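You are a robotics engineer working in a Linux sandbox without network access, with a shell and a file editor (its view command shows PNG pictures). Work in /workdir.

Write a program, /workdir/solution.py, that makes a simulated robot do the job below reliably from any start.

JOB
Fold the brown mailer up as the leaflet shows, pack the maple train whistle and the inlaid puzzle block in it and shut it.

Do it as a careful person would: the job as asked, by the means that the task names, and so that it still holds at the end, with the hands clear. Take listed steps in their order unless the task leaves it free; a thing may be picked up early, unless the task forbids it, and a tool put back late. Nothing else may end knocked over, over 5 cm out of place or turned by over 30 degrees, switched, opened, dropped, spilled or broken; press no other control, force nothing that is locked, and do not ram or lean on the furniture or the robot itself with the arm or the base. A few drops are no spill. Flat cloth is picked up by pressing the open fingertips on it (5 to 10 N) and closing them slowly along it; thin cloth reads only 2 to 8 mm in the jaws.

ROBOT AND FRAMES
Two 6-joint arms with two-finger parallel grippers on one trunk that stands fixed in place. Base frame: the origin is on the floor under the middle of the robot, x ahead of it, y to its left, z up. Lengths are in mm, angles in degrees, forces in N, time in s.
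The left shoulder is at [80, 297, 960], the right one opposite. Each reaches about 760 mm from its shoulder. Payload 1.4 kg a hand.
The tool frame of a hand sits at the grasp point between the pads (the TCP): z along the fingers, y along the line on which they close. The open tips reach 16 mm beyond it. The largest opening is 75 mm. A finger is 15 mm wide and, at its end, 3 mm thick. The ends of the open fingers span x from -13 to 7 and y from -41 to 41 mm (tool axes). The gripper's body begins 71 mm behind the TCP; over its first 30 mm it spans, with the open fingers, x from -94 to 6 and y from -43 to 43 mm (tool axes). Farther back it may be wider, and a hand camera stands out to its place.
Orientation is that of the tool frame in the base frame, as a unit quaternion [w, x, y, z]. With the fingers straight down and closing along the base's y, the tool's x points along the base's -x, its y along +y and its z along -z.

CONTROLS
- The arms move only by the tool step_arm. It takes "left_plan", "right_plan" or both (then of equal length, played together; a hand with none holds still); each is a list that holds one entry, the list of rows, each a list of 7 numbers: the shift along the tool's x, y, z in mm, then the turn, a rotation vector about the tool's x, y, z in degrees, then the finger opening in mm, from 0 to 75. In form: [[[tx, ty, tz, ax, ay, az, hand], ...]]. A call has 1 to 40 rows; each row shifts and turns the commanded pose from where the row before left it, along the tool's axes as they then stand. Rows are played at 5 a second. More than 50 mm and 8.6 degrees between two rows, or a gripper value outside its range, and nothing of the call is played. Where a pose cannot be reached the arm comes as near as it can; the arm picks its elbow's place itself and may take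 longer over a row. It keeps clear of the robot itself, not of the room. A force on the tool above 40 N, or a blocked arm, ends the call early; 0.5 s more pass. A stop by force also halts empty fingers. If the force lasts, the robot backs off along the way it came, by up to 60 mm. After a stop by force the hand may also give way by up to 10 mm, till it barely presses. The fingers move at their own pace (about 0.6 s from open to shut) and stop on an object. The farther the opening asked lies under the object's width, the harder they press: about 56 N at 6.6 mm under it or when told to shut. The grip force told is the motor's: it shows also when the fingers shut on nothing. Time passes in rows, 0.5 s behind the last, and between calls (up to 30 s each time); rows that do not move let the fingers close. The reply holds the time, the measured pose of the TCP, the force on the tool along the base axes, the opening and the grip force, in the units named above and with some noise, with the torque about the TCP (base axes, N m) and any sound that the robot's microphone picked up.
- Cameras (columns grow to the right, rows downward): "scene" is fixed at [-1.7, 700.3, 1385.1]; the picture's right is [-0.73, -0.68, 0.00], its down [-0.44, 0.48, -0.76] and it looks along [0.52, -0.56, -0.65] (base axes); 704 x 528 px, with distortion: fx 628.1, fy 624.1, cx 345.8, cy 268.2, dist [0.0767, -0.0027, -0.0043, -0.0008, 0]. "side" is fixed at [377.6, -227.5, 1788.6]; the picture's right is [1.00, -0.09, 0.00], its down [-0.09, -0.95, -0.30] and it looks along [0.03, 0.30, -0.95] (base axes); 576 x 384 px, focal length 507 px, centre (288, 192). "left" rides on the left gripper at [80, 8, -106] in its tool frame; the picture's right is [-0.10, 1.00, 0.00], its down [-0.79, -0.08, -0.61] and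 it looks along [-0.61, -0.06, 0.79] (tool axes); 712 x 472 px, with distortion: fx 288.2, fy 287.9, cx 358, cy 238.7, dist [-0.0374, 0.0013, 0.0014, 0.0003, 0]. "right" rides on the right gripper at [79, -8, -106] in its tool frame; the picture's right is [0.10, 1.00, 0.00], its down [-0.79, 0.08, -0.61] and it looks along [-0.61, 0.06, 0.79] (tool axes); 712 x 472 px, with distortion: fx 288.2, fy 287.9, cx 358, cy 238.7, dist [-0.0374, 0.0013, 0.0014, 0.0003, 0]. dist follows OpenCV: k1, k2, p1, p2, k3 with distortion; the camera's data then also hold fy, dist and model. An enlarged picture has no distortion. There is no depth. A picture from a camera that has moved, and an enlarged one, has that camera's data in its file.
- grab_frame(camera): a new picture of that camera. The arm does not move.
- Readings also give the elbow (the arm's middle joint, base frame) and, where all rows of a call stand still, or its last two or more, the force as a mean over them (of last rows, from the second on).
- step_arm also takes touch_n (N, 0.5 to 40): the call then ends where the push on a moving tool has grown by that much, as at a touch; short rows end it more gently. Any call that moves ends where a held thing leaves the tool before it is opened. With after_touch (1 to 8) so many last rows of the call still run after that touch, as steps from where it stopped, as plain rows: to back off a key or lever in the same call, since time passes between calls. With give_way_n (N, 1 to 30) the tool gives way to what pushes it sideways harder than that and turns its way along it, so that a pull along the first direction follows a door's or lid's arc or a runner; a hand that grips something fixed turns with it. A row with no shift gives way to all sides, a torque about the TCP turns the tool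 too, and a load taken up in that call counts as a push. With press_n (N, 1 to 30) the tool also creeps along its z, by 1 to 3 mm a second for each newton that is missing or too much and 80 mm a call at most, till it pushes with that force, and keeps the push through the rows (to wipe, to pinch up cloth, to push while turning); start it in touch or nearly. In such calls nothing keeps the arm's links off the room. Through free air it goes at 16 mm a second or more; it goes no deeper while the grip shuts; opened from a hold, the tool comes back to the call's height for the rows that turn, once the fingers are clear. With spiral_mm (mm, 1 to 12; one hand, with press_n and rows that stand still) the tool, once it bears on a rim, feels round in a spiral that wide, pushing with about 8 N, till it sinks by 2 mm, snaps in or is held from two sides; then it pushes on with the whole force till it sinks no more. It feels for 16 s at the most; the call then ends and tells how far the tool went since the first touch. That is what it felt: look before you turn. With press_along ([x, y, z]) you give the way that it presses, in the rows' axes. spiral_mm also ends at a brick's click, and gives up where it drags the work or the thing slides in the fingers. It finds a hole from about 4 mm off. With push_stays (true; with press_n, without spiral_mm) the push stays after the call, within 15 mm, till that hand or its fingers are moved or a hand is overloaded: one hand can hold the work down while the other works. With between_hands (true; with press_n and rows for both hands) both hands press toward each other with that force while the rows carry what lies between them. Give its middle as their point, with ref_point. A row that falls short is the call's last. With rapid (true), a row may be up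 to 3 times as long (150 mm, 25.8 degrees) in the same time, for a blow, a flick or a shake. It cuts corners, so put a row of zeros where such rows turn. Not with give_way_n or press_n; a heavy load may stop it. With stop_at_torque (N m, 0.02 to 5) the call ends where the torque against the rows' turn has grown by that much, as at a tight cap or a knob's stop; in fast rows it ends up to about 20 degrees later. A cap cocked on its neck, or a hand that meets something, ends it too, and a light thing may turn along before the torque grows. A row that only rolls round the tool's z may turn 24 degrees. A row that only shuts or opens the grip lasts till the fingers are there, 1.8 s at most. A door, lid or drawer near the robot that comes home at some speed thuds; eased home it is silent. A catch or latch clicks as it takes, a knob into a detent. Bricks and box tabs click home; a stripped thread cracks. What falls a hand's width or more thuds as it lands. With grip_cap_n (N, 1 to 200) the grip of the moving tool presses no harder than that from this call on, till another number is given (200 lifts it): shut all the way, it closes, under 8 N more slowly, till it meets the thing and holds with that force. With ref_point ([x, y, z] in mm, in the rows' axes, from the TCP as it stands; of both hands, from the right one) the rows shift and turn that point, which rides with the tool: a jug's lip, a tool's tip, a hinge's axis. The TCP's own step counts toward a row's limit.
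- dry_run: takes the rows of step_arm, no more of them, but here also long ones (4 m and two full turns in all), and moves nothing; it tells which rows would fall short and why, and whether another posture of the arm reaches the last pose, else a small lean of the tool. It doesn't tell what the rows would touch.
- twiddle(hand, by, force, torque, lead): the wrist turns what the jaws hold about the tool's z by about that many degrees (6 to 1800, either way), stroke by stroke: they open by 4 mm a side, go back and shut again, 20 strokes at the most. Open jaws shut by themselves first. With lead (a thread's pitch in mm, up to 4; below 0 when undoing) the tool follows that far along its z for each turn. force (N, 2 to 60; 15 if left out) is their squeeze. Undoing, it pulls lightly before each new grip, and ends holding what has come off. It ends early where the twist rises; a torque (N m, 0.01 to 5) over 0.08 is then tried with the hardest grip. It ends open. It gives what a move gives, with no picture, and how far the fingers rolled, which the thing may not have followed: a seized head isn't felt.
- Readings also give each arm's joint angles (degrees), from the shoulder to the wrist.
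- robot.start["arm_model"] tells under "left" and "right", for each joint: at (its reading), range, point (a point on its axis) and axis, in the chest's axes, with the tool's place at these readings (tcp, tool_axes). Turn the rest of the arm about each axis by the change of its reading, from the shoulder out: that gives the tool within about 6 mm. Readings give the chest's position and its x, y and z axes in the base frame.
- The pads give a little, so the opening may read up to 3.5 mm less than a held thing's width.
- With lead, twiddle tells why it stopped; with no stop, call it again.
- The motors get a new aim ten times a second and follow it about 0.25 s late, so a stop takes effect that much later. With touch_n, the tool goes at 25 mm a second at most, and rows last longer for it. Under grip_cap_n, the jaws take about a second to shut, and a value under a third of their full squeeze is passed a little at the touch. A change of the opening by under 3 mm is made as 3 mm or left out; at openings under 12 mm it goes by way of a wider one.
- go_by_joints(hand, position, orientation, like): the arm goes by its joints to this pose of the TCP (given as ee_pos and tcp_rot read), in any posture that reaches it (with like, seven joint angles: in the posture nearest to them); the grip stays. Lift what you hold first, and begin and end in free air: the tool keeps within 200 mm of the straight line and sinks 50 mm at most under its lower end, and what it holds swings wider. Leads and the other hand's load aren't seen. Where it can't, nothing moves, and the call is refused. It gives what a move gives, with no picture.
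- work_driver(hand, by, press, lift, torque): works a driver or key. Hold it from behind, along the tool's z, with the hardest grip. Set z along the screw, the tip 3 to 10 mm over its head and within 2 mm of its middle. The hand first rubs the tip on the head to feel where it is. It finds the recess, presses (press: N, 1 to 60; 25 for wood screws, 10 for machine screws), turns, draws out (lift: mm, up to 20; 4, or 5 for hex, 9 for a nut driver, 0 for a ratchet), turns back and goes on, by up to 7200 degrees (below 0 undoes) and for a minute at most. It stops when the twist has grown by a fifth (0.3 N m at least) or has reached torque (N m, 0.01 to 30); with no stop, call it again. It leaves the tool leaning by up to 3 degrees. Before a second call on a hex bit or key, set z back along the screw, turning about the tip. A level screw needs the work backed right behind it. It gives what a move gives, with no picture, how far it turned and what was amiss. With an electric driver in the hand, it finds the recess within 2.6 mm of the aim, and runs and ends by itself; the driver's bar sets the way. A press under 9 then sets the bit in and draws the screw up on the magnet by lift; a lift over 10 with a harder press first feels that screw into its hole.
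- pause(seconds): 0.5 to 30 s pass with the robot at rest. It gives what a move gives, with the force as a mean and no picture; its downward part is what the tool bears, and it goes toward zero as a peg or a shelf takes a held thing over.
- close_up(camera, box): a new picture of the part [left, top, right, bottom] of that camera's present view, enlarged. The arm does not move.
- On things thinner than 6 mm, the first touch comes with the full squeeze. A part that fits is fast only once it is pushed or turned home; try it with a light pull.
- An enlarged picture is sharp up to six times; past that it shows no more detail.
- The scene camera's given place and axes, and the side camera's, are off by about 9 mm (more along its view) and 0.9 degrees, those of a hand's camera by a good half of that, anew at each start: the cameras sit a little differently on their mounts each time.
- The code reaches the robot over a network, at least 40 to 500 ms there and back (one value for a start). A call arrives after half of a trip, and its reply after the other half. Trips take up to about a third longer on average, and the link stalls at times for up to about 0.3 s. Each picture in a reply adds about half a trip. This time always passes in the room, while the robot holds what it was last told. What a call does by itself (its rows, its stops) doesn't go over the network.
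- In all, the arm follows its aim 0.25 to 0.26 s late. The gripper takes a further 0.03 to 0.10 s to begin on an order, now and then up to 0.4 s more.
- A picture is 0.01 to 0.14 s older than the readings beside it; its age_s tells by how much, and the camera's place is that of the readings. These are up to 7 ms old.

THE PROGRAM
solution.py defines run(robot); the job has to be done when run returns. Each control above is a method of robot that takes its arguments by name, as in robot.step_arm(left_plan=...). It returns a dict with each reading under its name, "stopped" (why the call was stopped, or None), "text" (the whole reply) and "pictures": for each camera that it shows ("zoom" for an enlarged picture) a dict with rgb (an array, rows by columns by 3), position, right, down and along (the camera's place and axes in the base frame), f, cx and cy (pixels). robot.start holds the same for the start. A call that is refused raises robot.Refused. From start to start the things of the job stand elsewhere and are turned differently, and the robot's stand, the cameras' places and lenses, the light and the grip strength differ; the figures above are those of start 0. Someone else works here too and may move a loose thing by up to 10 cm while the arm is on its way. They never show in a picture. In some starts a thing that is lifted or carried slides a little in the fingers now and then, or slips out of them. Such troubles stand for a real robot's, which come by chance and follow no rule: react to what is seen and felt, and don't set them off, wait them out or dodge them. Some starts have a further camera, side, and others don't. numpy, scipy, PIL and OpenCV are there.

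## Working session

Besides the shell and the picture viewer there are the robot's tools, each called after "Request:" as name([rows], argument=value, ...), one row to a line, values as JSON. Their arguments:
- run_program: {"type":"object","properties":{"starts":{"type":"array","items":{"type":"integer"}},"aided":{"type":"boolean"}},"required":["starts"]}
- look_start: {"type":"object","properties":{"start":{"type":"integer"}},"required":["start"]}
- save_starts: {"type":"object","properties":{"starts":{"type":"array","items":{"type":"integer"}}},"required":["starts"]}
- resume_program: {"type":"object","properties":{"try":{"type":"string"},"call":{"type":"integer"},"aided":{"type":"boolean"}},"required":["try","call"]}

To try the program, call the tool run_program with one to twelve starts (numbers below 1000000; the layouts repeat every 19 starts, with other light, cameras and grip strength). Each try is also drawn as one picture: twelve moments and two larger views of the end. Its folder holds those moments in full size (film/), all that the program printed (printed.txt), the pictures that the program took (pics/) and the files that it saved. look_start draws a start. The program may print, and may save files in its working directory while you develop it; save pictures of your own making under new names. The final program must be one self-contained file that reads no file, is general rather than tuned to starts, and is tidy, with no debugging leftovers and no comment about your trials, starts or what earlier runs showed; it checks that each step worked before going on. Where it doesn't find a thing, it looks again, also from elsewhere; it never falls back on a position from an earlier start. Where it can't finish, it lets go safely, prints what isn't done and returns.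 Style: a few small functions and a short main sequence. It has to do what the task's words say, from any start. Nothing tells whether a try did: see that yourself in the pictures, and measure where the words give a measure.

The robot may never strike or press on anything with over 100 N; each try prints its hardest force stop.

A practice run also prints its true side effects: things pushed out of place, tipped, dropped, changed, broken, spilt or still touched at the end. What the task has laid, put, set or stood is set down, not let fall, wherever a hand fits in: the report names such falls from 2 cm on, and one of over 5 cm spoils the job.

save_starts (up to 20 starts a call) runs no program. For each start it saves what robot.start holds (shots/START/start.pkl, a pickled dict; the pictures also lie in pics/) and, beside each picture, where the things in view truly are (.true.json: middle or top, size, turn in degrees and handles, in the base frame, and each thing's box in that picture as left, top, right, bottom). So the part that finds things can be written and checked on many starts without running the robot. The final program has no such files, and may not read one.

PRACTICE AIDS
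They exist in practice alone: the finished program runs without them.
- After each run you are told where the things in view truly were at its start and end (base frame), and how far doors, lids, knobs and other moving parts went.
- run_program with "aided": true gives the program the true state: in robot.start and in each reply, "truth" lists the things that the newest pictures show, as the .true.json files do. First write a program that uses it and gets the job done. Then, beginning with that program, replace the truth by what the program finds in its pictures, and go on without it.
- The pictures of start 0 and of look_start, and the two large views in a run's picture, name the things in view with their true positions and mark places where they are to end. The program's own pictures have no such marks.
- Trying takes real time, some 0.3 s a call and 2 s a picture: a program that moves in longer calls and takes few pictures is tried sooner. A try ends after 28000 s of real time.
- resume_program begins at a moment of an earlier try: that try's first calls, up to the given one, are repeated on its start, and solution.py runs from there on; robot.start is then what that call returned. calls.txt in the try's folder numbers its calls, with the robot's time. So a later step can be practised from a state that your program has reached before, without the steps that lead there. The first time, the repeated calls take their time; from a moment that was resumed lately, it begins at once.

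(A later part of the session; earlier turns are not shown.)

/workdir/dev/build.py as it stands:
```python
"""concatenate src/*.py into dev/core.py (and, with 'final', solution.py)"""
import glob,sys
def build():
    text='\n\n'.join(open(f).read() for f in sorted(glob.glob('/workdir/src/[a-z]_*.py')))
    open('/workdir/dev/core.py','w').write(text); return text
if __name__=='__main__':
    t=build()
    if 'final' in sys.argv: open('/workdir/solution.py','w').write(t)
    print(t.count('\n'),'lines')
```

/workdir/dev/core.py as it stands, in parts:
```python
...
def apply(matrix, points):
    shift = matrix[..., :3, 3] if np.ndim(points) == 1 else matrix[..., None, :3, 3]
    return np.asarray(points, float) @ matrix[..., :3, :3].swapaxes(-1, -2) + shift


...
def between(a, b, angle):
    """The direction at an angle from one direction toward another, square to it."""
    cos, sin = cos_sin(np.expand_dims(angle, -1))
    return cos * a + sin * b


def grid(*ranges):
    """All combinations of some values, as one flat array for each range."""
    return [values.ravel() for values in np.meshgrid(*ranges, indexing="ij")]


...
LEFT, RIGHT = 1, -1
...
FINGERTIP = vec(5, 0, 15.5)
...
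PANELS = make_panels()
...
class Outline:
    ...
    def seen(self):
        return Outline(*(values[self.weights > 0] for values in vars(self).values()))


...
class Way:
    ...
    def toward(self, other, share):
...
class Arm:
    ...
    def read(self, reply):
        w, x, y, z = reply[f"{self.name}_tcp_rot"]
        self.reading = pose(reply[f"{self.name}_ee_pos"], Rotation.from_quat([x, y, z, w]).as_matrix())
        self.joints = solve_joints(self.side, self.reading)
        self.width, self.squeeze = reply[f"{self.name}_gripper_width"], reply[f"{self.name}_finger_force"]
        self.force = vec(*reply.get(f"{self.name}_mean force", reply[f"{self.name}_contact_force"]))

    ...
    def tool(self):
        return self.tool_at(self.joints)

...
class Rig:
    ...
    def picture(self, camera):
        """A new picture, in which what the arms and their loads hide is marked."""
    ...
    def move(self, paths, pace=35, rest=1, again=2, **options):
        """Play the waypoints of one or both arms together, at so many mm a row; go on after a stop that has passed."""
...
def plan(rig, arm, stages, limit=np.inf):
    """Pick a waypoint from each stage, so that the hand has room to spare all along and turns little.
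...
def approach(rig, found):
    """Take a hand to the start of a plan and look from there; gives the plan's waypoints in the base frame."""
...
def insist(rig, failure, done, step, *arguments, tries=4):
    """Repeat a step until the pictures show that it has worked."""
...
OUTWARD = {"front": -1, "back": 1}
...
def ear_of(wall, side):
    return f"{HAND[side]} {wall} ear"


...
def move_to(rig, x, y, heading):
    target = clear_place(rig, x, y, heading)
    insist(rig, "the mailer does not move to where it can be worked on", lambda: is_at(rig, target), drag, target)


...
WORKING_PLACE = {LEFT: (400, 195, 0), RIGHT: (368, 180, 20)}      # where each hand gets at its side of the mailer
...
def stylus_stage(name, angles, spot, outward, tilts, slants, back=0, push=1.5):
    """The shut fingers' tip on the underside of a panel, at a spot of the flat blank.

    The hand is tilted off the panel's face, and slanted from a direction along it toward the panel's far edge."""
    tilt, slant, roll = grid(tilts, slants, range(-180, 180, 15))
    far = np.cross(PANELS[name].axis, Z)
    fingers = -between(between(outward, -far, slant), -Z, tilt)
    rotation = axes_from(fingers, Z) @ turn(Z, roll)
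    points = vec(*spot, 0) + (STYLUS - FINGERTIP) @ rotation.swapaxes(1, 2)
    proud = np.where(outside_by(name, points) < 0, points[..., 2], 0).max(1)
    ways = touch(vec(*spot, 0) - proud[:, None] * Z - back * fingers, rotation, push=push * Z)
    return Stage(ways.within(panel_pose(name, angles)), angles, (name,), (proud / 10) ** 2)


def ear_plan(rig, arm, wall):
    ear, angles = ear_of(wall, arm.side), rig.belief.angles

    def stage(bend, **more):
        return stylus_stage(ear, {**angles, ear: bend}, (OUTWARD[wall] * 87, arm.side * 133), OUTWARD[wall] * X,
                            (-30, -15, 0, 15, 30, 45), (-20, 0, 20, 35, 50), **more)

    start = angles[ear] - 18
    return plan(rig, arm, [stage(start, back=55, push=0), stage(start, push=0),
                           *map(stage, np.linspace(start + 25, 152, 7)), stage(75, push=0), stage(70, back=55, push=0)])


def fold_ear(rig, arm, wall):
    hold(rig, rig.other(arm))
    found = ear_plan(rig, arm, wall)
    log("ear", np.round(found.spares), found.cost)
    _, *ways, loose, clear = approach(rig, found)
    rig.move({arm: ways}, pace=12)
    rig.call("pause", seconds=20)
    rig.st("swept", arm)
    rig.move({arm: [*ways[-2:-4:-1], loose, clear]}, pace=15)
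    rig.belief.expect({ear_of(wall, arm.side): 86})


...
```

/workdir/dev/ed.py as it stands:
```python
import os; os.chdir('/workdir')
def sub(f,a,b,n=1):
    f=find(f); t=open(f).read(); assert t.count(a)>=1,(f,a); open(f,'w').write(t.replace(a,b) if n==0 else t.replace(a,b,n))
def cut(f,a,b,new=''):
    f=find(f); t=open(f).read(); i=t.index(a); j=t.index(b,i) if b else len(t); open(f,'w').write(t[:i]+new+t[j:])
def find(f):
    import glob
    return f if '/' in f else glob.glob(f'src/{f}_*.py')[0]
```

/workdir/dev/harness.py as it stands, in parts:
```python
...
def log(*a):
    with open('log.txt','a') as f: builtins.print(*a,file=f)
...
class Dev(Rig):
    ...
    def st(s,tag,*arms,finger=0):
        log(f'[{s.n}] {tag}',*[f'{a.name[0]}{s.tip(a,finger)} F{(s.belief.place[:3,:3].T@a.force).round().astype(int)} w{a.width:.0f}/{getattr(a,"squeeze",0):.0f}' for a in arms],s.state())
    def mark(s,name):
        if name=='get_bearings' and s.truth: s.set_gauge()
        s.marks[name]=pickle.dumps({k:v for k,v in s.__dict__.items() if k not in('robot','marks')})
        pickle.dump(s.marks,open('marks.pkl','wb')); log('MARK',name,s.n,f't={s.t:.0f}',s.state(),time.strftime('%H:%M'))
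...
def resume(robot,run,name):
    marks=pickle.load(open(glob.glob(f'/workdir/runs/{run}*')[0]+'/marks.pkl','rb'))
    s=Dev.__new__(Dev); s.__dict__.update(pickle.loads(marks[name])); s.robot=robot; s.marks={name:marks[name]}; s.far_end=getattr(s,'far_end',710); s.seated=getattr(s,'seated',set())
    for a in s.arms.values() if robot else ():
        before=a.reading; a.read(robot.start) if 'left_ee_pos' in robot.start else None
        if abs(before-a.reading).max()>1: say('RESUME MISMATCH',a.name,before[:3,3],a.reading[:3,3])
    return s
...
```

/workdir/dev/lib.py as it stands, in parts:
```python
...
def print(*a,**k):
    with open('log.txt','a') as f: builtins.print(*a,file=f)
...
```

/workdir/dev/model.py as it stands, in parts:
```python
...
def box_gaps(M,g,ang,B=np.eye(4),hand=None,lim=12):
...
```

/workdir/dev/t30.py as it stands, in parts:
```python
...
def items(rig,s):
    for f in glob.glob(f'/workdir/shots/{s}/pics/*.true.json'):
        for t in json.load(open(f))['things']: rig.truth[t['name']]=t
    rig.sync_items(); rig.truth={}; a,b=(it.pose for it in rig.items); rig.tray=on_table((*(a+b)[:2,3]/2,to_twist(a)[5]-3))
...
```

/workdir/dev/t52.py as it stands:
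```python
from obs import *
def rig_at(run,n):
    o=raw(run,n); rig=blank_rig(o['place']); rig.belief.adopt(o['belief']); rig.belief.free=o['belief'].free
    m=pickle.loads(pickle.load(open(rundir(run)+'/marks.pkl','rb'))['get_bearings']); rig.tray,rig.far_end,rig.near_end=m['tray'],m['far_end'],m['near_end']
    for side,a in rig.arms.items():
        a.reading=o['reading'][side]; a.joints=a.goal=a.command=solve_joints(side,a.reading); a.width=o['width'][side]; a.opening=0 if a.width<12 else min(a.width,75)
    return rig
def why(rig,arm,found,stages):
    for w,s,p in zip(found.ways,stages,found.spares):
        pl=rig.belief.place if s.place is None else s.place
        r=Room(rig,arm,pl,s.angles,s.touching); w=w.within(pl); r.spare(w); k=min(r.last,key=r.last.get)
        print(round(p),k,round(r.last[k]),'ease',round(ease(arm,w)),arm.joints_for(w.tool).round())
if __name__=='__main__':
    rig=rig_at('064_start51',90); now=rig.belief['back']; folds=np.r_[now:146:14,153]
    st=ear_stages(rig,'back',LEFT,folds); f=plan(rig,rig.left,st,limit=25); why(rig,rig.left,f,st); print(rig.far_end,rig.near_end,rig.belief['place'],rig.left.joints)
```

```bash
cd /workdir/runs; for d in 070_start1903 070_start1906 070_start1916 071_start1919 071_start1931 070_start1901; do echo $d; awk '/^--- fold_ear.*back/{p=1} p&&/swept|seen|glance/{print} /MARK fold_ears/{p=0}' $d/log.txt | cut -c1-150 | grep -B1 -A1 'swept .\[ *[67]' ; done; awk '$1>=262 && $1<=275' 071_start1931/trace.txt | cut -c1-250
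```

```text
070_start1903
[217] glance 156/187 [ 1.2 -2.7 -0.4] !! off [-4.5  2.1 -0.4] 
[222] swept r[ 61.8 -89.6  28.7] F[-1 -7  3] w0/27 Lf=-8 Lb=-4 Rf=92 Rb=69 | [413. 215.   3.] z741 t0
[228] t=789 seen 0.75 F=89 B=85 Lf=-8 Lb=-6 Rf=93 Rb=41 | [408. 216.   2.] !! off [-5.3  0.9 -0.6] 
070_start1906
[232] glance 150/182 [ 2.7 -1.6  1.3] 
[239] swept r[ 62.7 -87.1  37.9] F[-2 -7  2] w0/42 Lf=-3 Lb=-3 Rf=92 Rb=69 | [416. 197.   3.] z741 t0
[245] t=853 seen 0.69 F=87 B=84 Lf=-4 Lb=-7 Rf=93 Rb=37 | [409. 200.   2.] 
070_start1916
[293] glance 239/317 [ 1.7 -1.3 -0.3] !! off [-4.2 -2.3  0.5] 
[299] swept l[72.8 86.8 37.2] F[ 1  6 -1] w0/44 Lf=90 Lb=67 Rf=91 Rb=92 | [419. 194.  -2.] z742 t0
[305] t=1053 seen 0.78 F=89 B=81 lid=7 Lf=90 Lb=40 Rf=92 Rb=91 | [405. 192.  -0.] ?B=81/87 ?lid=7/-1
071_start1919
[252] glance 230/250 [ 3.3 -2.9  1.9] 
[257] swept r[ 65.7 -84.7  38.3] F[-2 -8  3] w0/37 Lb=-4 Rf=94 Rb=69 | [412. 222.   3.] z741 t0
[263] t=957 seen 0.71 F=87 B=84 Lb=-5 Rf=97 Rb=37 | [402. 220.   1.] 
071_start1931
[240] glance 169/191 [2.5 0.1 0.5] 
[247] swept r[ 64.3 -87.3  37.6] F[-1 -7  2] w0/42 Lf=-5 Lb=-4 Rf=91 Rb=67 | [407. 197.   2.] z741 t0
[253] t=898 seen 0.70 F=88 B=82 lid=4 Lb=-7 Rf=91 Rb=38 | [401. 200.   1.] 
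070_start1901
[300] glance 148/154 [ 1.9 -1.2 -0.5] 
[306] swept l[62.1 85.7 37.2] F[ 3  9 -2] w0/38 Lf=91 Lb=80 LW=9 Rf=96 Rb=91 | [410. 189.  -6.] z742 t1
[312] t=1079 seen 0.71 F=90 B=81 lid=7 Lf=91 Lb=47 Rf=97 Rb=90 | [416. 187.  -3.] 
262 ['park', 'travel'] r goal [-45. -15. 110.  70.  90.  -0.] cmd [-0.2 -1.2 -0.2  0.2  0.3 -0.3] got [ 0.3 -0.2 -1.1  0.4  0.1  0.2] real [ 0.1  0.  -0.   0.1  0.1  0.1] F [ 0.  1. -1.] T [0.0, -0.03, -0.04] w0
263 ['survey', 'travel'] r goal [55.9 36.8 57.7 62.2 94.7  7.5] cmd [ 0.2 -0.  -0.2 -0.1  0.3  0.3] got [-0.2 -0.1 -1.1  0.8  0.1 -0. ] real [ 0.   0.1 -0.3  0.2  0.   0. ] F [-3. -5. -2.] T [0.02, 0.01, 0.04] w75
265 ['park', 'travel'] r goal [-45. -15. 110.  70.  90.   0.] cmd [-0.2 -1.2  0.2  0.2 -0.3 -0.3] got [ 0.5 -0.3 -1.2  0.5  0.1  0.1] real [ 0.1  0.1 -0.   0.1  0.1 -0. ] F [ 1. -0.  1.] T [-0.03, 0.02, -0.01] w75
267 ['take_hold', 'let_go'] l goal [ -1.3  17.3 135.   22.8  55.4 -94.3] cmd [-0.2  0.2 -0.3  0.8 -0.2 -0. ] got [-0.5  0.5 -0.3  0.8  0.1  0.3] real [ 0.1 -0.   0.  -0.1  0.1  0.2] F [-1. -0.  0.] T [-0.01, 0.01, 0.07] w32
268 ['take_hold', 'let_go'] l goal [  -6.9   12.   130.7   36.4   55.4 -101.2] cmd [-0.6 -0.9 -0.3  0.8 -0.1 -0.6] got [-0.4 -0.3  0.3 -0.2  0.1 -0.1] real [ 0.1 -0.1 -0.1  0.1  0.1  0. ] F [-0. -0. -1.] T [0.05, 0.01, 0.04] w32
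269 ['park', 'travel'] l goal [-45. -15. 110.  70.  90.   0.] cmd [-0.2 -1.2 -0.2  0.2  0.3  0.3] got [-0.1 -1.5  1.  -0.5  0.1  0.1] real [ 0.1 -0.  -0.1  0.1  0.1 -0. ] F [ 1.  0. -0.] T [-0.01, -0.02, -0.05] w32
270 ['survey', 'travel'] l goal [ -3.2 -11.6 115.6  55.8  72.9 -47.2] cmd [ 0.2 -0.   0.2 -0.1 -0.3 -0.3] got [ 0.2 -0.2  0.2 -0.4 -0.   0.1] real [-0.  -0.1 -0.  -0.1 -0.1 -0. ] F [1. 0. 1.] T [0.02, 0.01, 0.01] w75
272 ['park', 'travel'] l goal [-45. -15. 110.  70.  90.   0.] cmd [-0.2 -1.2 -0.2  0.2  0.3  0.3] got [ 0.3 -1.3  0.9 -0.5  0.1  0.3] real [ 0.   0.  -0.1  0.1  0.  -0.1] F [ 0. -1. -1.] T [0.0, -0.01, -0.02] w75
273 ['survey', 'travel'] r goal [55.9 36.8 57.6 62.2 94.9  7.8] cmd [ 0.2 -0.  -0.2 -0.1  0.3  0.3] got [-0.1 -0.1 -1.2  0.9 -0.  -0.1] real [ 0.1  0.   0.  -0.   0.1  0.1] F [-2. -4. -2.] T [-0.03, -0.03, 0.02] w75
275 ['park', 'travel'] r goal [-45. -15. 110.  70.  90.  -0.] cmd [-0.2 -1.2  0.2  0.2 -0.3 -0.3] got [ 0.3 -0.6 -1.1  0.6  0.2 -0.1] real [-0.   0.1 -0.1  0.  -0.1 -0.1] F [ 2. -1.  1.] T [-0.03, -0.01, -0.03] w75
```

```bash
cd /workdir; cat > solution.py <<'EOF'
import cv2,numpy as np
def run(robot):
    for cam in ('scene','side','right','left'):
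        try: r=robot.grab_frame(camera=cam)
        except robot.Refused: continue
        cv2.imwrite(f'x_{cam}.png',r['pictures'][cam]['rgb'][...,::-1])
    for cam,box in (('scene',[230,170,470,350]),('side',[220,10,430,150])):
        try: r=robot.close_up(camera=cam,box=box)
        except robot.Refused: continue
        cv2.imwrite(f'x_z{cam}.png',r['pictures']['zoom']['rgb'][...,::-1])
EOF
sed -n '238,250p' runs/071_start1931/calls.txt | cut -c1-150
```

```text
238 831.5 s grab_frame
239 840.6 s step_arm
240 840.8 s grab_frame
241 842.2 s step_arm
242 843.3 s step_arm
243 844.4 s step_arm
244 845.5 s step_arm
245 846.7 s step_arm
246 852.2 s step_arm
247 873.0 s pause
248 876.3 s step_arm
249 883.1 s step_arm
250 890.2 s step_arm
```

Request:
resume_program(try="071_start1931", call=247, aided=true)

```text
start 1931: the program ran to its end; ended at 875 s after 6 calls; force stops 1, the hardest at 40 N; side effects: toy mailer front is still touched; toy mailer right back ear is still touched; picture: runs/072_start1931/film.png
truly, at the start (base frame, mm): brown mailer middle [367.0, 205.0, 741.0], turned -111.0 degrees; maple train whistle middle [352.0, -146.0, 752.0], turned -132.0 degrees; brown mailer inside top [371.0, 203.0, 743.0], turned -111.0 degrees; inlaid puzzle block middle [413.0, -207.0, 752.0], turned -139.0 degrees; brown mailer front wall middle [285.0, 236.0, 741.0], turned to 0.0 degrees (shut 90.0, open 0.0); brown mailer back wall middle [450.0, 173.0, 741.0], turned to -0.0 degrees (shut 90.0, open 0.0); brown mailer left outer wall middle [413.0, 324.0, 741.0], turned to -0.0 degrees (shut 90.0, open 0.0); brown mailer left front ear middle [329.0, 349.0, 741.0], turned to -0.0 degrees (shut 90.0, open 0.0); brown mailer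 right outer wall middle [322.0, 85.0, 741.0], turned to -0.0 degrees (shut 90.0, open 0.0); brown mailer left back ear middle [492.0, 287.0, 741.0], turned to 0.0 degrees (shut 90.0, open 0.0); brown mailer left wall top middle [425.0, 355.0, 741.0], turned to 0.0 degrees (shut 90.0, open 0.0); brown mailer right front ear middle [243.0, 123.0, 741.0], turned to -0.0 degrees (shut 90.0, open 0.0); brown mailer right back ear middle [406.0, 60.0, 741.0], turned to 0.0 degrees (shut 90.0, open 0.0); brown mailer right wall top middle [310.0, 54.0, 741.0], turned to 0.0 degrees (shut 90.0, open 0.0); brown mailer left inner wall middle [436.0, 385.0, 741.0], turned to 0.0 degrees (shut 90.0, open 0.0); brown mailer lid middle [531.0, 142.0, 741.0], turned to -0.0 degrees (shut 90.0, open 0.0)
truly, at the end (base frame, mm): brown mailer middle [407.0, 197.0, 741.0], turned -88.0 degrees; maple train whistle middle [352.0, -146.0, 752.0], turned -132.0 degrees; brown mailer inside top [411.0, 197.0, 743.0], turned -88.0 degrees; inlaid puzzle block middle [413.0, -207.0, 752.0], turned -139.0 degrees; brown mailer right back ear middle [447.0, 93.0, 771.0], turned to 67.1 degrees (shut 90.0, open 0.0); brown mailer front wall middle [347.0, 195.0, 771.0], turned to 88.0 degrees (shut 90.0, open 0.0); brown mailer left front ear middle [341.0, 316.0, 770.0], turned to -4.7 degrees (shut 90.0, open 0.0); brown mailer right lid wing middle [477.0, 91.0, 859.0], turned to -0.9 degrees (shut 90.0, open 0.0); brown mailer right outer wall middle [412.0, 69.0, 742.0], turned to 0.0 degrees (shut 90.0, open 0.0); brown mailer right wall top middle [413.0, 36.0, 742.0], turned to 0.3 degrees (shut 90.0, open 0.0); brown mailer right front ear middle [377.0, 101.0, 771.0], turned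 to 90.6 degrees (shut 90.0, open 0.0); brown mailer left outer wall middle [403.0, 325.0, 742.0], turned to 0.2 degrees (shut 90.0, open 0.0); brown mailer back wall middle [468.0, 199.0, 771.0], turned to 86.7 degrees (shut 90.0, open 0.0); brown mailer right inner wall middle [414.0, 4.0, 742.0], turned to 0.2 degrees (shut 90.0, open 0.0); brown mailer lid middle [472.0, 199.0, 858.0], turned to 0.4 degrees (shut 90.0, open 0.0); brown mailer left back ear middle [465.0, 320.0, 770.0], turned to -4.0 degrees (shut 90.0, open 0.0)
truly, parts that move: brown mailer front wall turns from 90 (shut) to 0 (open) degrees: 0 at the start, -0.8 to 142.1 on the way, 88 at the end; brown mailer back wall turns from 90 (shut) to 0 (open) degrees: -0 at the start, -0.3 to 146.9 on the way, 86.7 at the end; brown mailer left outer wall turns from 90 (shut) to 0 (open) degrees: -0 at the start, -0 to 5.9 on the way, 0.2 at the end; brown mailer left front ear turns from 90 (shut) to 0 (open) degrees: -0 at the start, -37.2 to 57.2 on the way, -4.7 at the end; brown mailer right outer wall turns from 90 (shut) to 0 (open) degrees: -0 at the start, -0.2 to 0.6 on the way, 0 at the end; brown mailer left back ear turns from 90 (shut) to 0 (open) degrees: 0 at the start, -31 to 62.6 on the way, -4 at the end; brown mailer left wall top turns from 90 (shut) to 0 (open) degrees: 0 at the start, 0 to 0 on the way, -0 at the end; brown mailer right front ear turns from 90 (shut) to 0 (open) degrees: -0 at the start, -12.2 to 152.1 on the way, 90.6 at the end
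```

```bash
cd /workdir/runs/072_start1931; ls; python3 - <<'EOF'
import cv2,numpy as np,glob
ims=[cv2.imread(f) for f in ('x_zscene.png','x_zside.png','x_right.png','x_left.png') if glob.glob(f)]
ims=[cv2.resize(i,(640,450)) for i in ims]
while len(ims)<4: ims.append(ims[0]*0)
cv2.imwrite('/workdir/my/m.png',np.vstack([np.hstack(ims[:2]),np.hstack(ims[2:])]))
EOF
```

```text
calls.txt
film
film.png
pics
printed.txt
solution.py
x_left.png
x_right.png
x_scene.png
x_side.png
x_zscene.png
x_zside.png
```

View /workdir/my/m.png

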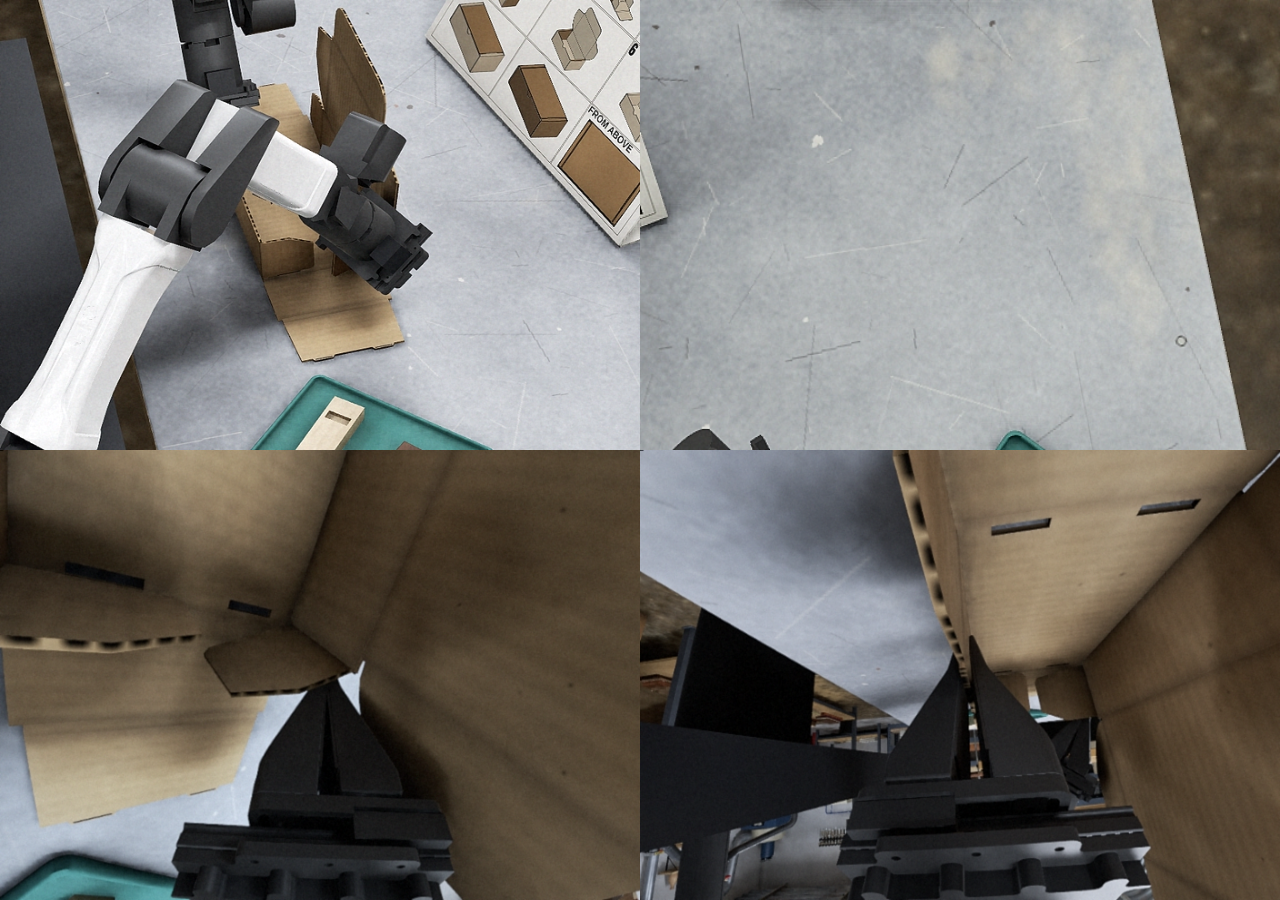

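```bash
cd /workdir; cat > solution.py <<'EOF'
import sys; sys.path.insert(0,'/workdir/dev')
from plan import *
import core
def run(robot):
    rig=resume(robot,'071_start1924','raise_walls')
    move_to(rig,*WORKING_PLACE[LEFT])
    arm=rig.right
    insist(rig,'x',lambda: rig.belief['right front ear']>72,fold_ear,arm,'front')
    rig.mark('front ear')
    found=ear_plan(rig,arm,'back'); log(np.round(found.spares))
    _,*ways,loose,clear=approach(rig,found)
    for k,(w,b) in enumerate(zip(ways[:6],found.ways[1:])):
        rig.move({arm:[w]},pace=12,rest=2)
        rig.st(f'want {apply(b.tool,FINGERTIP).round()} {b.tool[:3,2].round(1)}',arm,rig.left)
        cv2.imwrite(f'x_{k}.png',rig.picture('right').data['rgb'][...,::-1])
        rig.picture('scene'); rig.st('   ')
EOF
```

```text
(no output)
```

Request:
resume_program(try="071_start1924", call=207, aided=true)

```text
start 1924: the program ran to its end; ended at 961 s after 69 calls; force stops 0; side effects: toy mailer front is still touched; toy mailer right dust is still touched; toy mailer right back ear is still touched; picture: runs/073_start1924/film.png
truly, at the start (base frame, mm): brown mailer middle [389.0, 175.0, 741.0], turned -127.0 degrees; maple train whistle middle [487.0, -255.0, 752.0], turned -12.0 degrees; brown mailer inside top [392.0, 173.0, 743.0], turned -127.0 degrees; inlaid puzzle block middle [510.0, -171.0, 752.0], turned -19.0 degrees; brown mailer right outer wall middle [312.0, 73.0, 741.0], turned to -0.0 degrees (shut 90.0, open 0.0); brown mailer right front ear middle [246.0, 131.0, 741.0], turned to -0.0 degrees (shut 90.0, open 0.0); brown mailer right wall top middle [292.0, 47.0, 741.0], turned to 0.0 degrees (shut 90.0, open 0.0); brown mailer front wall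 middle [319.0, 228.0, 741.0], turned to 0.0 degrees (shut 90.0, open 0.0); brown mailer right inner wall middle [272.0, 21.0, 741.0], turned to 0.0 degrees (shut 90.0, open 0.0); brown mailer right back ear middle [385.0, 26.0, 741.0], turned to 0.0 degrees (shut 90.0, open 0.0); brown mailer back wall middle [460.0, 122.0, 741.0], turned to -0.0 degrees (shut 90.0, open 0.0); brown mailer right lid wing middle [464.0, -18.0, 741.0], turned to 0.0 degrees (shut 90.0, open 0.0); brown mailer left front ear middle [392.0, 324.0, 741.0], turned to -0.0 degrees (shut 90.0, open 0.0); brown mailer left outer wall middle [466.0, 277.0, 741.0], turned to -0.0 degrees (shut 90.0, open 0.0); brown mailer lid middle [529.0, 69.0, 741.0], turned to -0.0 degrees (shut 90.0, open 0.0); brown mailer left back ear middle [532.0, 219.0, 741.0], turned to 0.0 degrees (shut 90.0, open 0.0)
truly, at the end (base frame, mm): brown mailer middle [409.0, 194.0, 742.0], turned -89.0 degrees; maple train whistle middle [487.0, -255.0, 752.0], turned -12.0 degrees; brown mailer inside top [413.0, 194.0, 743.0], turned -89.0 degrees; inlaid puzzle block middle [510.0, -171.0, 752.0], turned -19.0 degrees; brown mailer right back ear middle [458.0, 75.0, 769.0], turned to 15.5 degrees (shut 90.0, open 0.0); brown mailer front wall middle [349.0, 193.0, 771.0], turned to 87.0 degrees (shut 90.0, open 0.0); brown mailer left front ear middle [346.0, 314.0, 769.0], turned to -2.1 degrees (shut 90.0, open 0.0); brown mailer right lid wing middle [446.0, 86.0, 858.0], turned to 1.6 degrees (shut 90.0, open 0.0); brown mailer right outer wall middle [411.0, 66.0, 742.0], turned to -1.1 degrees (shut 90.0, open 0.0); brown mailer right wall top middle [411.0, 33.0, 741.0], turned to 0.8 degrees (shut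 90.0, open 0.0); brown mailer right front ear middle [376.0, 100.0, 772.0], turned to 93.6 degrees (shut 90.0, open 0.0); brown mailer right inner wall middle [412.0, 1.0, 741.0], turned to 0.0 degrees (shut 90.0, open 0.0); brown mailer left outer wall middle [407.0, 322.0, 742.0], turned to 0.3 degrees (shut 90.0, open 0.0); brown mailer left wall top middle [407.0, 355.0, 742.0], turned to -0.0 degrees (shut 90.0, open 0.0); brown mailer left lid wing middle [444.0, 304.0, 857.0], turned to 0.2 degrees (shut 90.0, open 0.0); brown mailer back wall middle [463.0, 195.0, 771.0], turned to 100.8 degrees (shut 90.0, open 0.0)
truly, parts that move: brown mailer right outer wall turns from 90 (shut) to 0 (open) degrees: -0 at the start, -1.1 to 1 on the way, -1.1 at the end; brown mailer right front ear turns from 90 (shut) to 0 (open) degrees: -0 at the start, -4.5 to 155.4 on the way, 93.6 at the end; brown mailer right wall top turns from 90 (shut) to 0 (open) degrees: 0 at the start, 0 to 0.8 on the way, 0.8 at the end; brown mailer front wall turns from 90 (shut) to 0 (open) degrees: 0 at the start, -1.9 to 137.8 on the way, 87 at the end; brown mailer right inner wall turns from 90 (shut) to 0 (open) degrees: 0 at the start, 0 to 0.1 on the way, 0 at the end; brown mailer right back ear turns from 90 (shut) to 0 (open) degrees: 0 at the start, -27 to 15.5 on the way, 15.5 at the end; brown mailer back wall turns from 90 (shut) to 0 (open) degrees: -0 at the start, -0.4 to 147.2 on the way, 100.8 at the end; brown mailer right lid wing turns from 90 (shut) to 0 (open) degrees: 0 at the start, 0 to 1.7 on the way, 1.6 at the end
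```

```bash
cd /workdir/runs/073_start1924; sed -n '/MARK front ear/,$p' log.txt | cut -c1-220; python3 - <<'EOF'
import cv2,numpy as np,glob
ims=[cv2.imread(f'x_{k}.png')[:400,130:600] for k in range(6)]
cv2.imwrite('/workdir/my/m.png',cv2.resize(np.vstack([np.hstack(ims[:3]),np.hstack(ims[3:])]),None,fx=.8,fy=.8))
EOF
```

```text
MARK front ear 251 t=927 F=87 B=82 Lb=-3 Rf=94 Rb=-13 | [410. 193.   1.] z741 t0 08:25
[ 8.  4.  3. 12. 17. 18.  9. 10.  6. 17. 22.]
[253] glance 146/183 [-3.8 -3.7 -1.5] 
[259] want [  95. -120.   23.] [-0.2  0.6 -0.8] r[  94.7 -120.1   22.3] F[3 1 0] w0/38 l[-63.4  53.   33.1] F[0 0 4] w2/55 F=87 B=82 Lb=-3 Rf=94 Rb=-13 | [410. 193.   1.] z741 t0
[261]     F=87 B=82 Lb=-3 Rf=94 Rb=-13 | [410. 193.   1.] z741 t0
[262] want [  76. -132.   27.] [-0.2  0.6 -0.8] r[  70.7 -130.4   28.7] F[ 6  2 -1] w0/39 l[-63.4  52.9  33.2] F[0 0 4] w2/55 F=87 B=82 Lb=-3 Rf=94 Rb=-6 | [410. 193.   1.] z741 t0
[264]     F=87 B=82 Lb=-3 Rf=94 Rb=-6 | [410. 193.   1.] z741 t0
[265] want [  57. -133.   30.] [-0.2  0.6 -0.8] r[  53.5 -131.5   33.2] F[ 6  2 -2] w0/39 l[-63.4  52.9  33.2] F[0 1 4] w2/55 Lb=-3 Rf=94 Rb=11 | [410. 193.   1.] z741 t0
[267]     Lb=-3 Rf=94 Rb=11 | [410. 193.   1.] z741 t0
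[268] want [  41. -125.   34.] [ 0.1  0.6 -0.8] r[  42.5 -126.2   37.8] F[ 5  1 -2] w0/39 l[-63.7  53.   33.2] F[-1  1  5] w2/55 F=87 B=98 Lb=-3 Rf=94 Rb=16 | [409. 192.   0.] z742 t0
[270]     F=87 B=98 Lb=-3 Rf=94 Rb=16 | [409. 192.   0.] z742 t0
[271] want [  30. -111.   36.] [ 0.3  0.4 -0.9] r[  44.2 -124.2   39.8] F[ 4 -3  0] w0/39 l[-63.7  53.   33.2] F[-1  2  5] w2/55 F=87 B=99 Lb=-3 Rf=94 Rb=15 | [409. 192.   0.] z742 t0
[273]     F=87 B=99 Lb=-3 Rf=94 Rb=16 | [409. 192.   0.] z742 t0
[274] want [ 27. -94.  36.] [ 0.4  0.4 -0.8] r[  47.5 -117.3   42.7] F[ 5 -4  0] w0/38 l[-64.2  54.   33.4] F[0 2 6] w2/55 F=87 B=101 Lb=-3 Rf=94 Rb=16 | [409. 194.   1.] z742 t0
[276]     F=87 B=101 Lb=-3 Rf=94 Rb=16 | [409. 194.   1.] z742 t0
```

View /workdir/my/m.png

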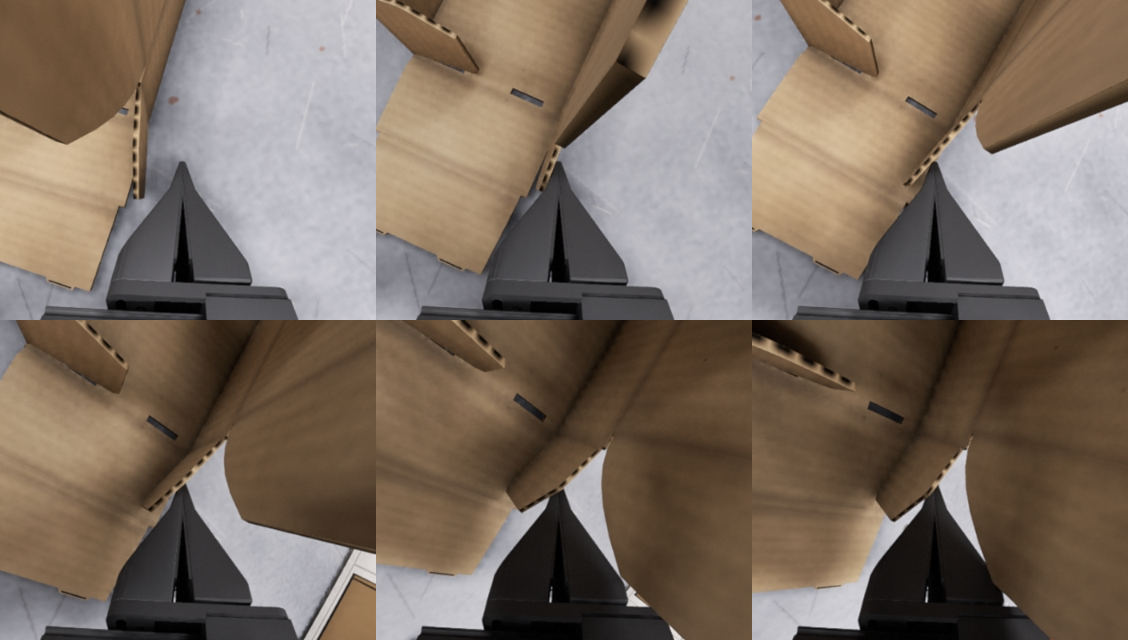

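```bash
cd /workdir/dev; python3 - <<'EOF'
from ed import *
sub('h','''    The hand is tilted off the panel's face, and slanted from a direction along it toward the panel's far edge."""
    tilt, slant, roll = grid(tilts, slants, range(-180, 180, 15))
    far = np.cross(PANELS[name].axis, Z)
    fingers = -between(between(outward, -far, slant), -Z, tilt)
''','''    The hand is tilted off the panel's face, and slanted from a direction along it toward the panel's far edge."""
    tilt, slant, roll = grid(tilts, slants, range(-180, 180, 15))
    fingers = -between(between(outward, np.cross(Z, PANELS[name].axis), slant), -Z, tilt)
''')
cut('h','def ear_plan','def fold_ear(','''def ear_plan(rig, arm, wall):
    """Sweep an ear in. It is pushed low at first, or else its wall would tip over and the ear's edge catch on the side flap."""
    ear, angles = ear_of(wall, arm.side), rig.belief.angles

    def stage(bend, **more):
        low = np.clip((90 - bend) / 50, 0, 1) * (wall == "back")
        found = stylus_stage(ear, {**angles, ear: bend}, (OUTWARD[wall] * (87 - 11 * low), arm.side * 135), OUTWARD[wall] * X,
                             (-30, -15, 0, 15, 30, 45), (-20, 0, 20, 35, 50, 65), **more)
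        return replace(found, costs=found.costs * (1 + 20 * low))

    start = angles[ear] - 18
    return plan(rig, arm, [stage(start, back=55, push=0), stage(start, push=0),
                           *map(stage, np.linspace(start + 25, 152, 8)), stage(75, push=0), stage(70, back=55, push=0)])


''')
EOF
grep -n "def cut" -A6 ed.py; python3 build.py; cat > t74.py <<'EOF'
from t52 import *
import re
def cases():
    for d in sorted(glob.glob('/workdir/runs/07[01]*')):
        L=open(d+'/log.txt').read().split('\n'); seen=set()
        for i,l in enumerate(L):
            m=re.match(r'--- fold_ear (\w+) back',l)
            if m and m[1] not in seen:
                seen.add(m[1]); n=next(int(re.match(r'\[(\d+)',x)[1]) for x in L[i:] if 'glance' in x and L[L.index(x)-1].startswith('ear'))
                yield os.path.basename(d),n,LEFT if m[1]=='left' else RIGHT
if __name__=='__main__':
  for run,n,side in cases():
    rig=rig_at(run,n); arm=rig.arms[side]; f=ear_plan(rig,arm,'back')
    ang={SHORT[k]:v for k,v in rig.belief.angles.items()}; k='RW' if side<0 else 'LW'
    g=[min(model.box_gaps(a.toward(b,s).tool,0,{**ang,'B':B},np.eye(4),None,25).get(k,(25,))[0] for a,b in list(zip(f.ways,f.ways[1:]))[1:5] for s in (0,.33,.67)) for B in (ang['B'],92)]
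    print(run[-4:],arm.name[0],np.round(f.spares).astype(int),round(f.cost,1),'wing',g,*[apply(w.tool,FINGERTIP).round().astype(int) for w in f.ways[2:4]],(f.ways[2].tool[:3,2]*10).round().astype(int),(f.ways[4].tool[:3,2]*10).round().astype(int))
EOF
python3 t74.py
```

```text
4:def cut(f,a,b,new=''):
5-    f=find(f); t=open(f).read(); i=t.index(a); j=t.index(b,i) if b else len(t); open(f,'w').write(t[:i]+new+t[j:])
6-def find(f):
7-    import glob
8-    return f if '/' in f else glob.glob(f'src/{f}_*.py')[0]
1991 lines
1901 r [ 5 -3 11 13 15 20 21 10  5  3 14 19] 112.2 wing [25, 25] [  76 -134   16] [  55 -135   19] [ 1  8 -6] [ 1  7 -7]
1901 l [-4 -8  2 12 12  8 11 24 18 10 23 13] 175.2 wing [12.4, 25] [ 75 135  14] [ 56 134  21] [ 0 -7 -7] [ 1 -7 -7]
1902 r [ 7 -3 -2 11  9 10 27 18 10  1 12 17] 109.8 wing [25, 25] [  72 -134   16] [  56 -135   19] [-2  9 -4] [ 0  9 -4]
1902 l [ 3 -3  0 11 14  9 11 22 18 10 22 10] 208.8 wing [3.7, 20.8] [ 73 135  15] [ 54 134  21] [ 1 -7 -7] [ 1 -7 -7]
1903 r [22 -2  4  8 13 10 12 12  6  5 16 21] 111.4 wing [25, 25] [  76 -133   16] [  56 -135   19] [ 1  8 -6] [ 4  6 -7]
1903 l [-8 -9  0 -1  2 13  8 16 10  6 17 23] 133.8 wing [9.2, 17.9] [ 70 135  16] [ 52 133  21] [-2 -6 -8] [ 0 -6 -8]
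1906 r [ 2 -1  3 13 14 20 20 14  6  7  3  8] 99.4 wing [25, 25] [  71 -134   17] [  54 -135   19] [-2  9 -4] [ 2  7 -7]
1906 l [ 1 -3  8  1 10 14 10 18  8  4 19 29] 105.2 wing [10.5, 25] [ 70 135  16] [ 53 133  21] [-2 -6 -8] [-2 -7 -7]
1907 r [11 -7 -2 -3  3  7  4  8 11 11  7 34] 224.4 wing [2.1, 19.6] [  79 -133   15] [  56 -135   19] [ 1  8 -6] [-1  8 -6]
1907 l [  0 -15   6   0   1  13  11  19  19  17  21  15] 402.0 wing [-1.5, 9.8] [ 79 135  12] [ 58 135  20] [ 0 -6 -8] [ 1 -7 -7]
1908 r [-4 -4 11 13 16 20 19 11  9 -1  9 14] 114.8 wing [25, 24.7] [  75 -134   15] [  55 -134   20] [ 1  8 -6] [ 3  6 -7]
1908 l [ -5 -12   6   6  14   8  10  20  18  11  16  20] 162.4 wing [-1.3, -1.3] [ 74 135  15] [ 54 134  21] [ 0 -5 -8] [ 1 -7 -7]
1910 r [  9 -10  11   4  16  16  14   6   8   7   3   8] 138.6 wing [25, 25] [  77 -133   16] [  56 -135   19] [ 1  8 -6] [ 4  6 -7]
1910 l [-4 -2  2 13 13  8 10 24 17  9 23 16] 181.7 wing [10.0, 25] [ 74 135  14] [ 55 134  21] [ 0 -7 -7] [ 1 -7 -7]
1913 r [ -1 -11  11  13  14  20  21   9   6   3  14  19] 177.5 wing [25, 25] [  76 -134   15] [  55 -135   20] [ 1  8 -6] [ 1  7 -7]
1913 l [-9 -6  1 -1  3  6  9 20 16 13  6 34] 130.5 wing [10.2, 25] [ 71 135  15] [ 53 133  22] [-3 -6 -8] [-3 -7 -7]
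1916 r [-1 -5 11 13 15 21 21 15  9  7  4 10] 114.8 wing [25, 25] [  74 -134   16] [  54 -134   20] [ 1  8 -6] [ 2  7 -7]
1916 l [-5  2  9 15 16 10 12 23 17 10 23 16] 139.9 wing [13.1, 25] [ 71 136  15] [ 53 133  22] [ 1 -7 -7] [ 1 -7 -7]
1917 r [-10 -11   0   3  13  14  12  14   7   6  17  22] 349.0 wing [-1.1, -1.4] [  75 -134   15] [  55 -135   20] [ 1  8 -6] [ 3  6 -7]
1917 l [-5 -5 10 14 16  9 11 20 18 10 22 19] 149.1 wing [13.2, 25] [ 72 135  15] [ 53 133  21] [ 1 -7 -7] [ 1 -7 -7]
1918 r [18 -7 -4 13 14 20 20 11  6  4 15 20] 218.7 wing [6.9, 25] [  76 -134   16] [  55 -135   19] [ 1  8 -6] [ 2  7 -7]
1918 l [ -6 -10  -3  -4   3  16  12  19   9   5  20  20] 252.8 wing [9.3, 22.8] [ 71 135  15] [ 53 133  22] [-3 -6 -8] [-1 -6 -8]
1919 r [ 9 -2  2  6 14 23 26 16  5  5 16 21] 111.3 wing [25, 25] [  75 -134   16] [  54 -135   20] [ 1  8 -6] [ 4  6 -7]
1919 l [-6  3  8 14 16  8 10 21 17 10 21 14] 140.6 wing [13.3, 25] [ 72 135  16] [ 53 134  21] [ 1 -7 -7] [ 2 -7 -7]
1924 r [-4 -8 -2 12 14 20 20 13  5  6 17 22] 100.1 wing [9.0, 24.6] [  73 -134   16] [  56 -135   19] [-2  8 -6] [ 1  7 -7]
1931 r [15 -5  1 13 14 20 20 13  5  6 17 23] 108.0 wing [25, 25] [  73 -134   16] [  56 -135   20] [-2  9 -4] [ 1  7 -7]
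1931 l [-8  0 -2  8 15  8 10 20 19 11 21 25] 91.2 wing [1.5, 11.7] [ 69 135  16] [ 53 134  21] [-3 -3 -9] [ 1 -7 -7]
```

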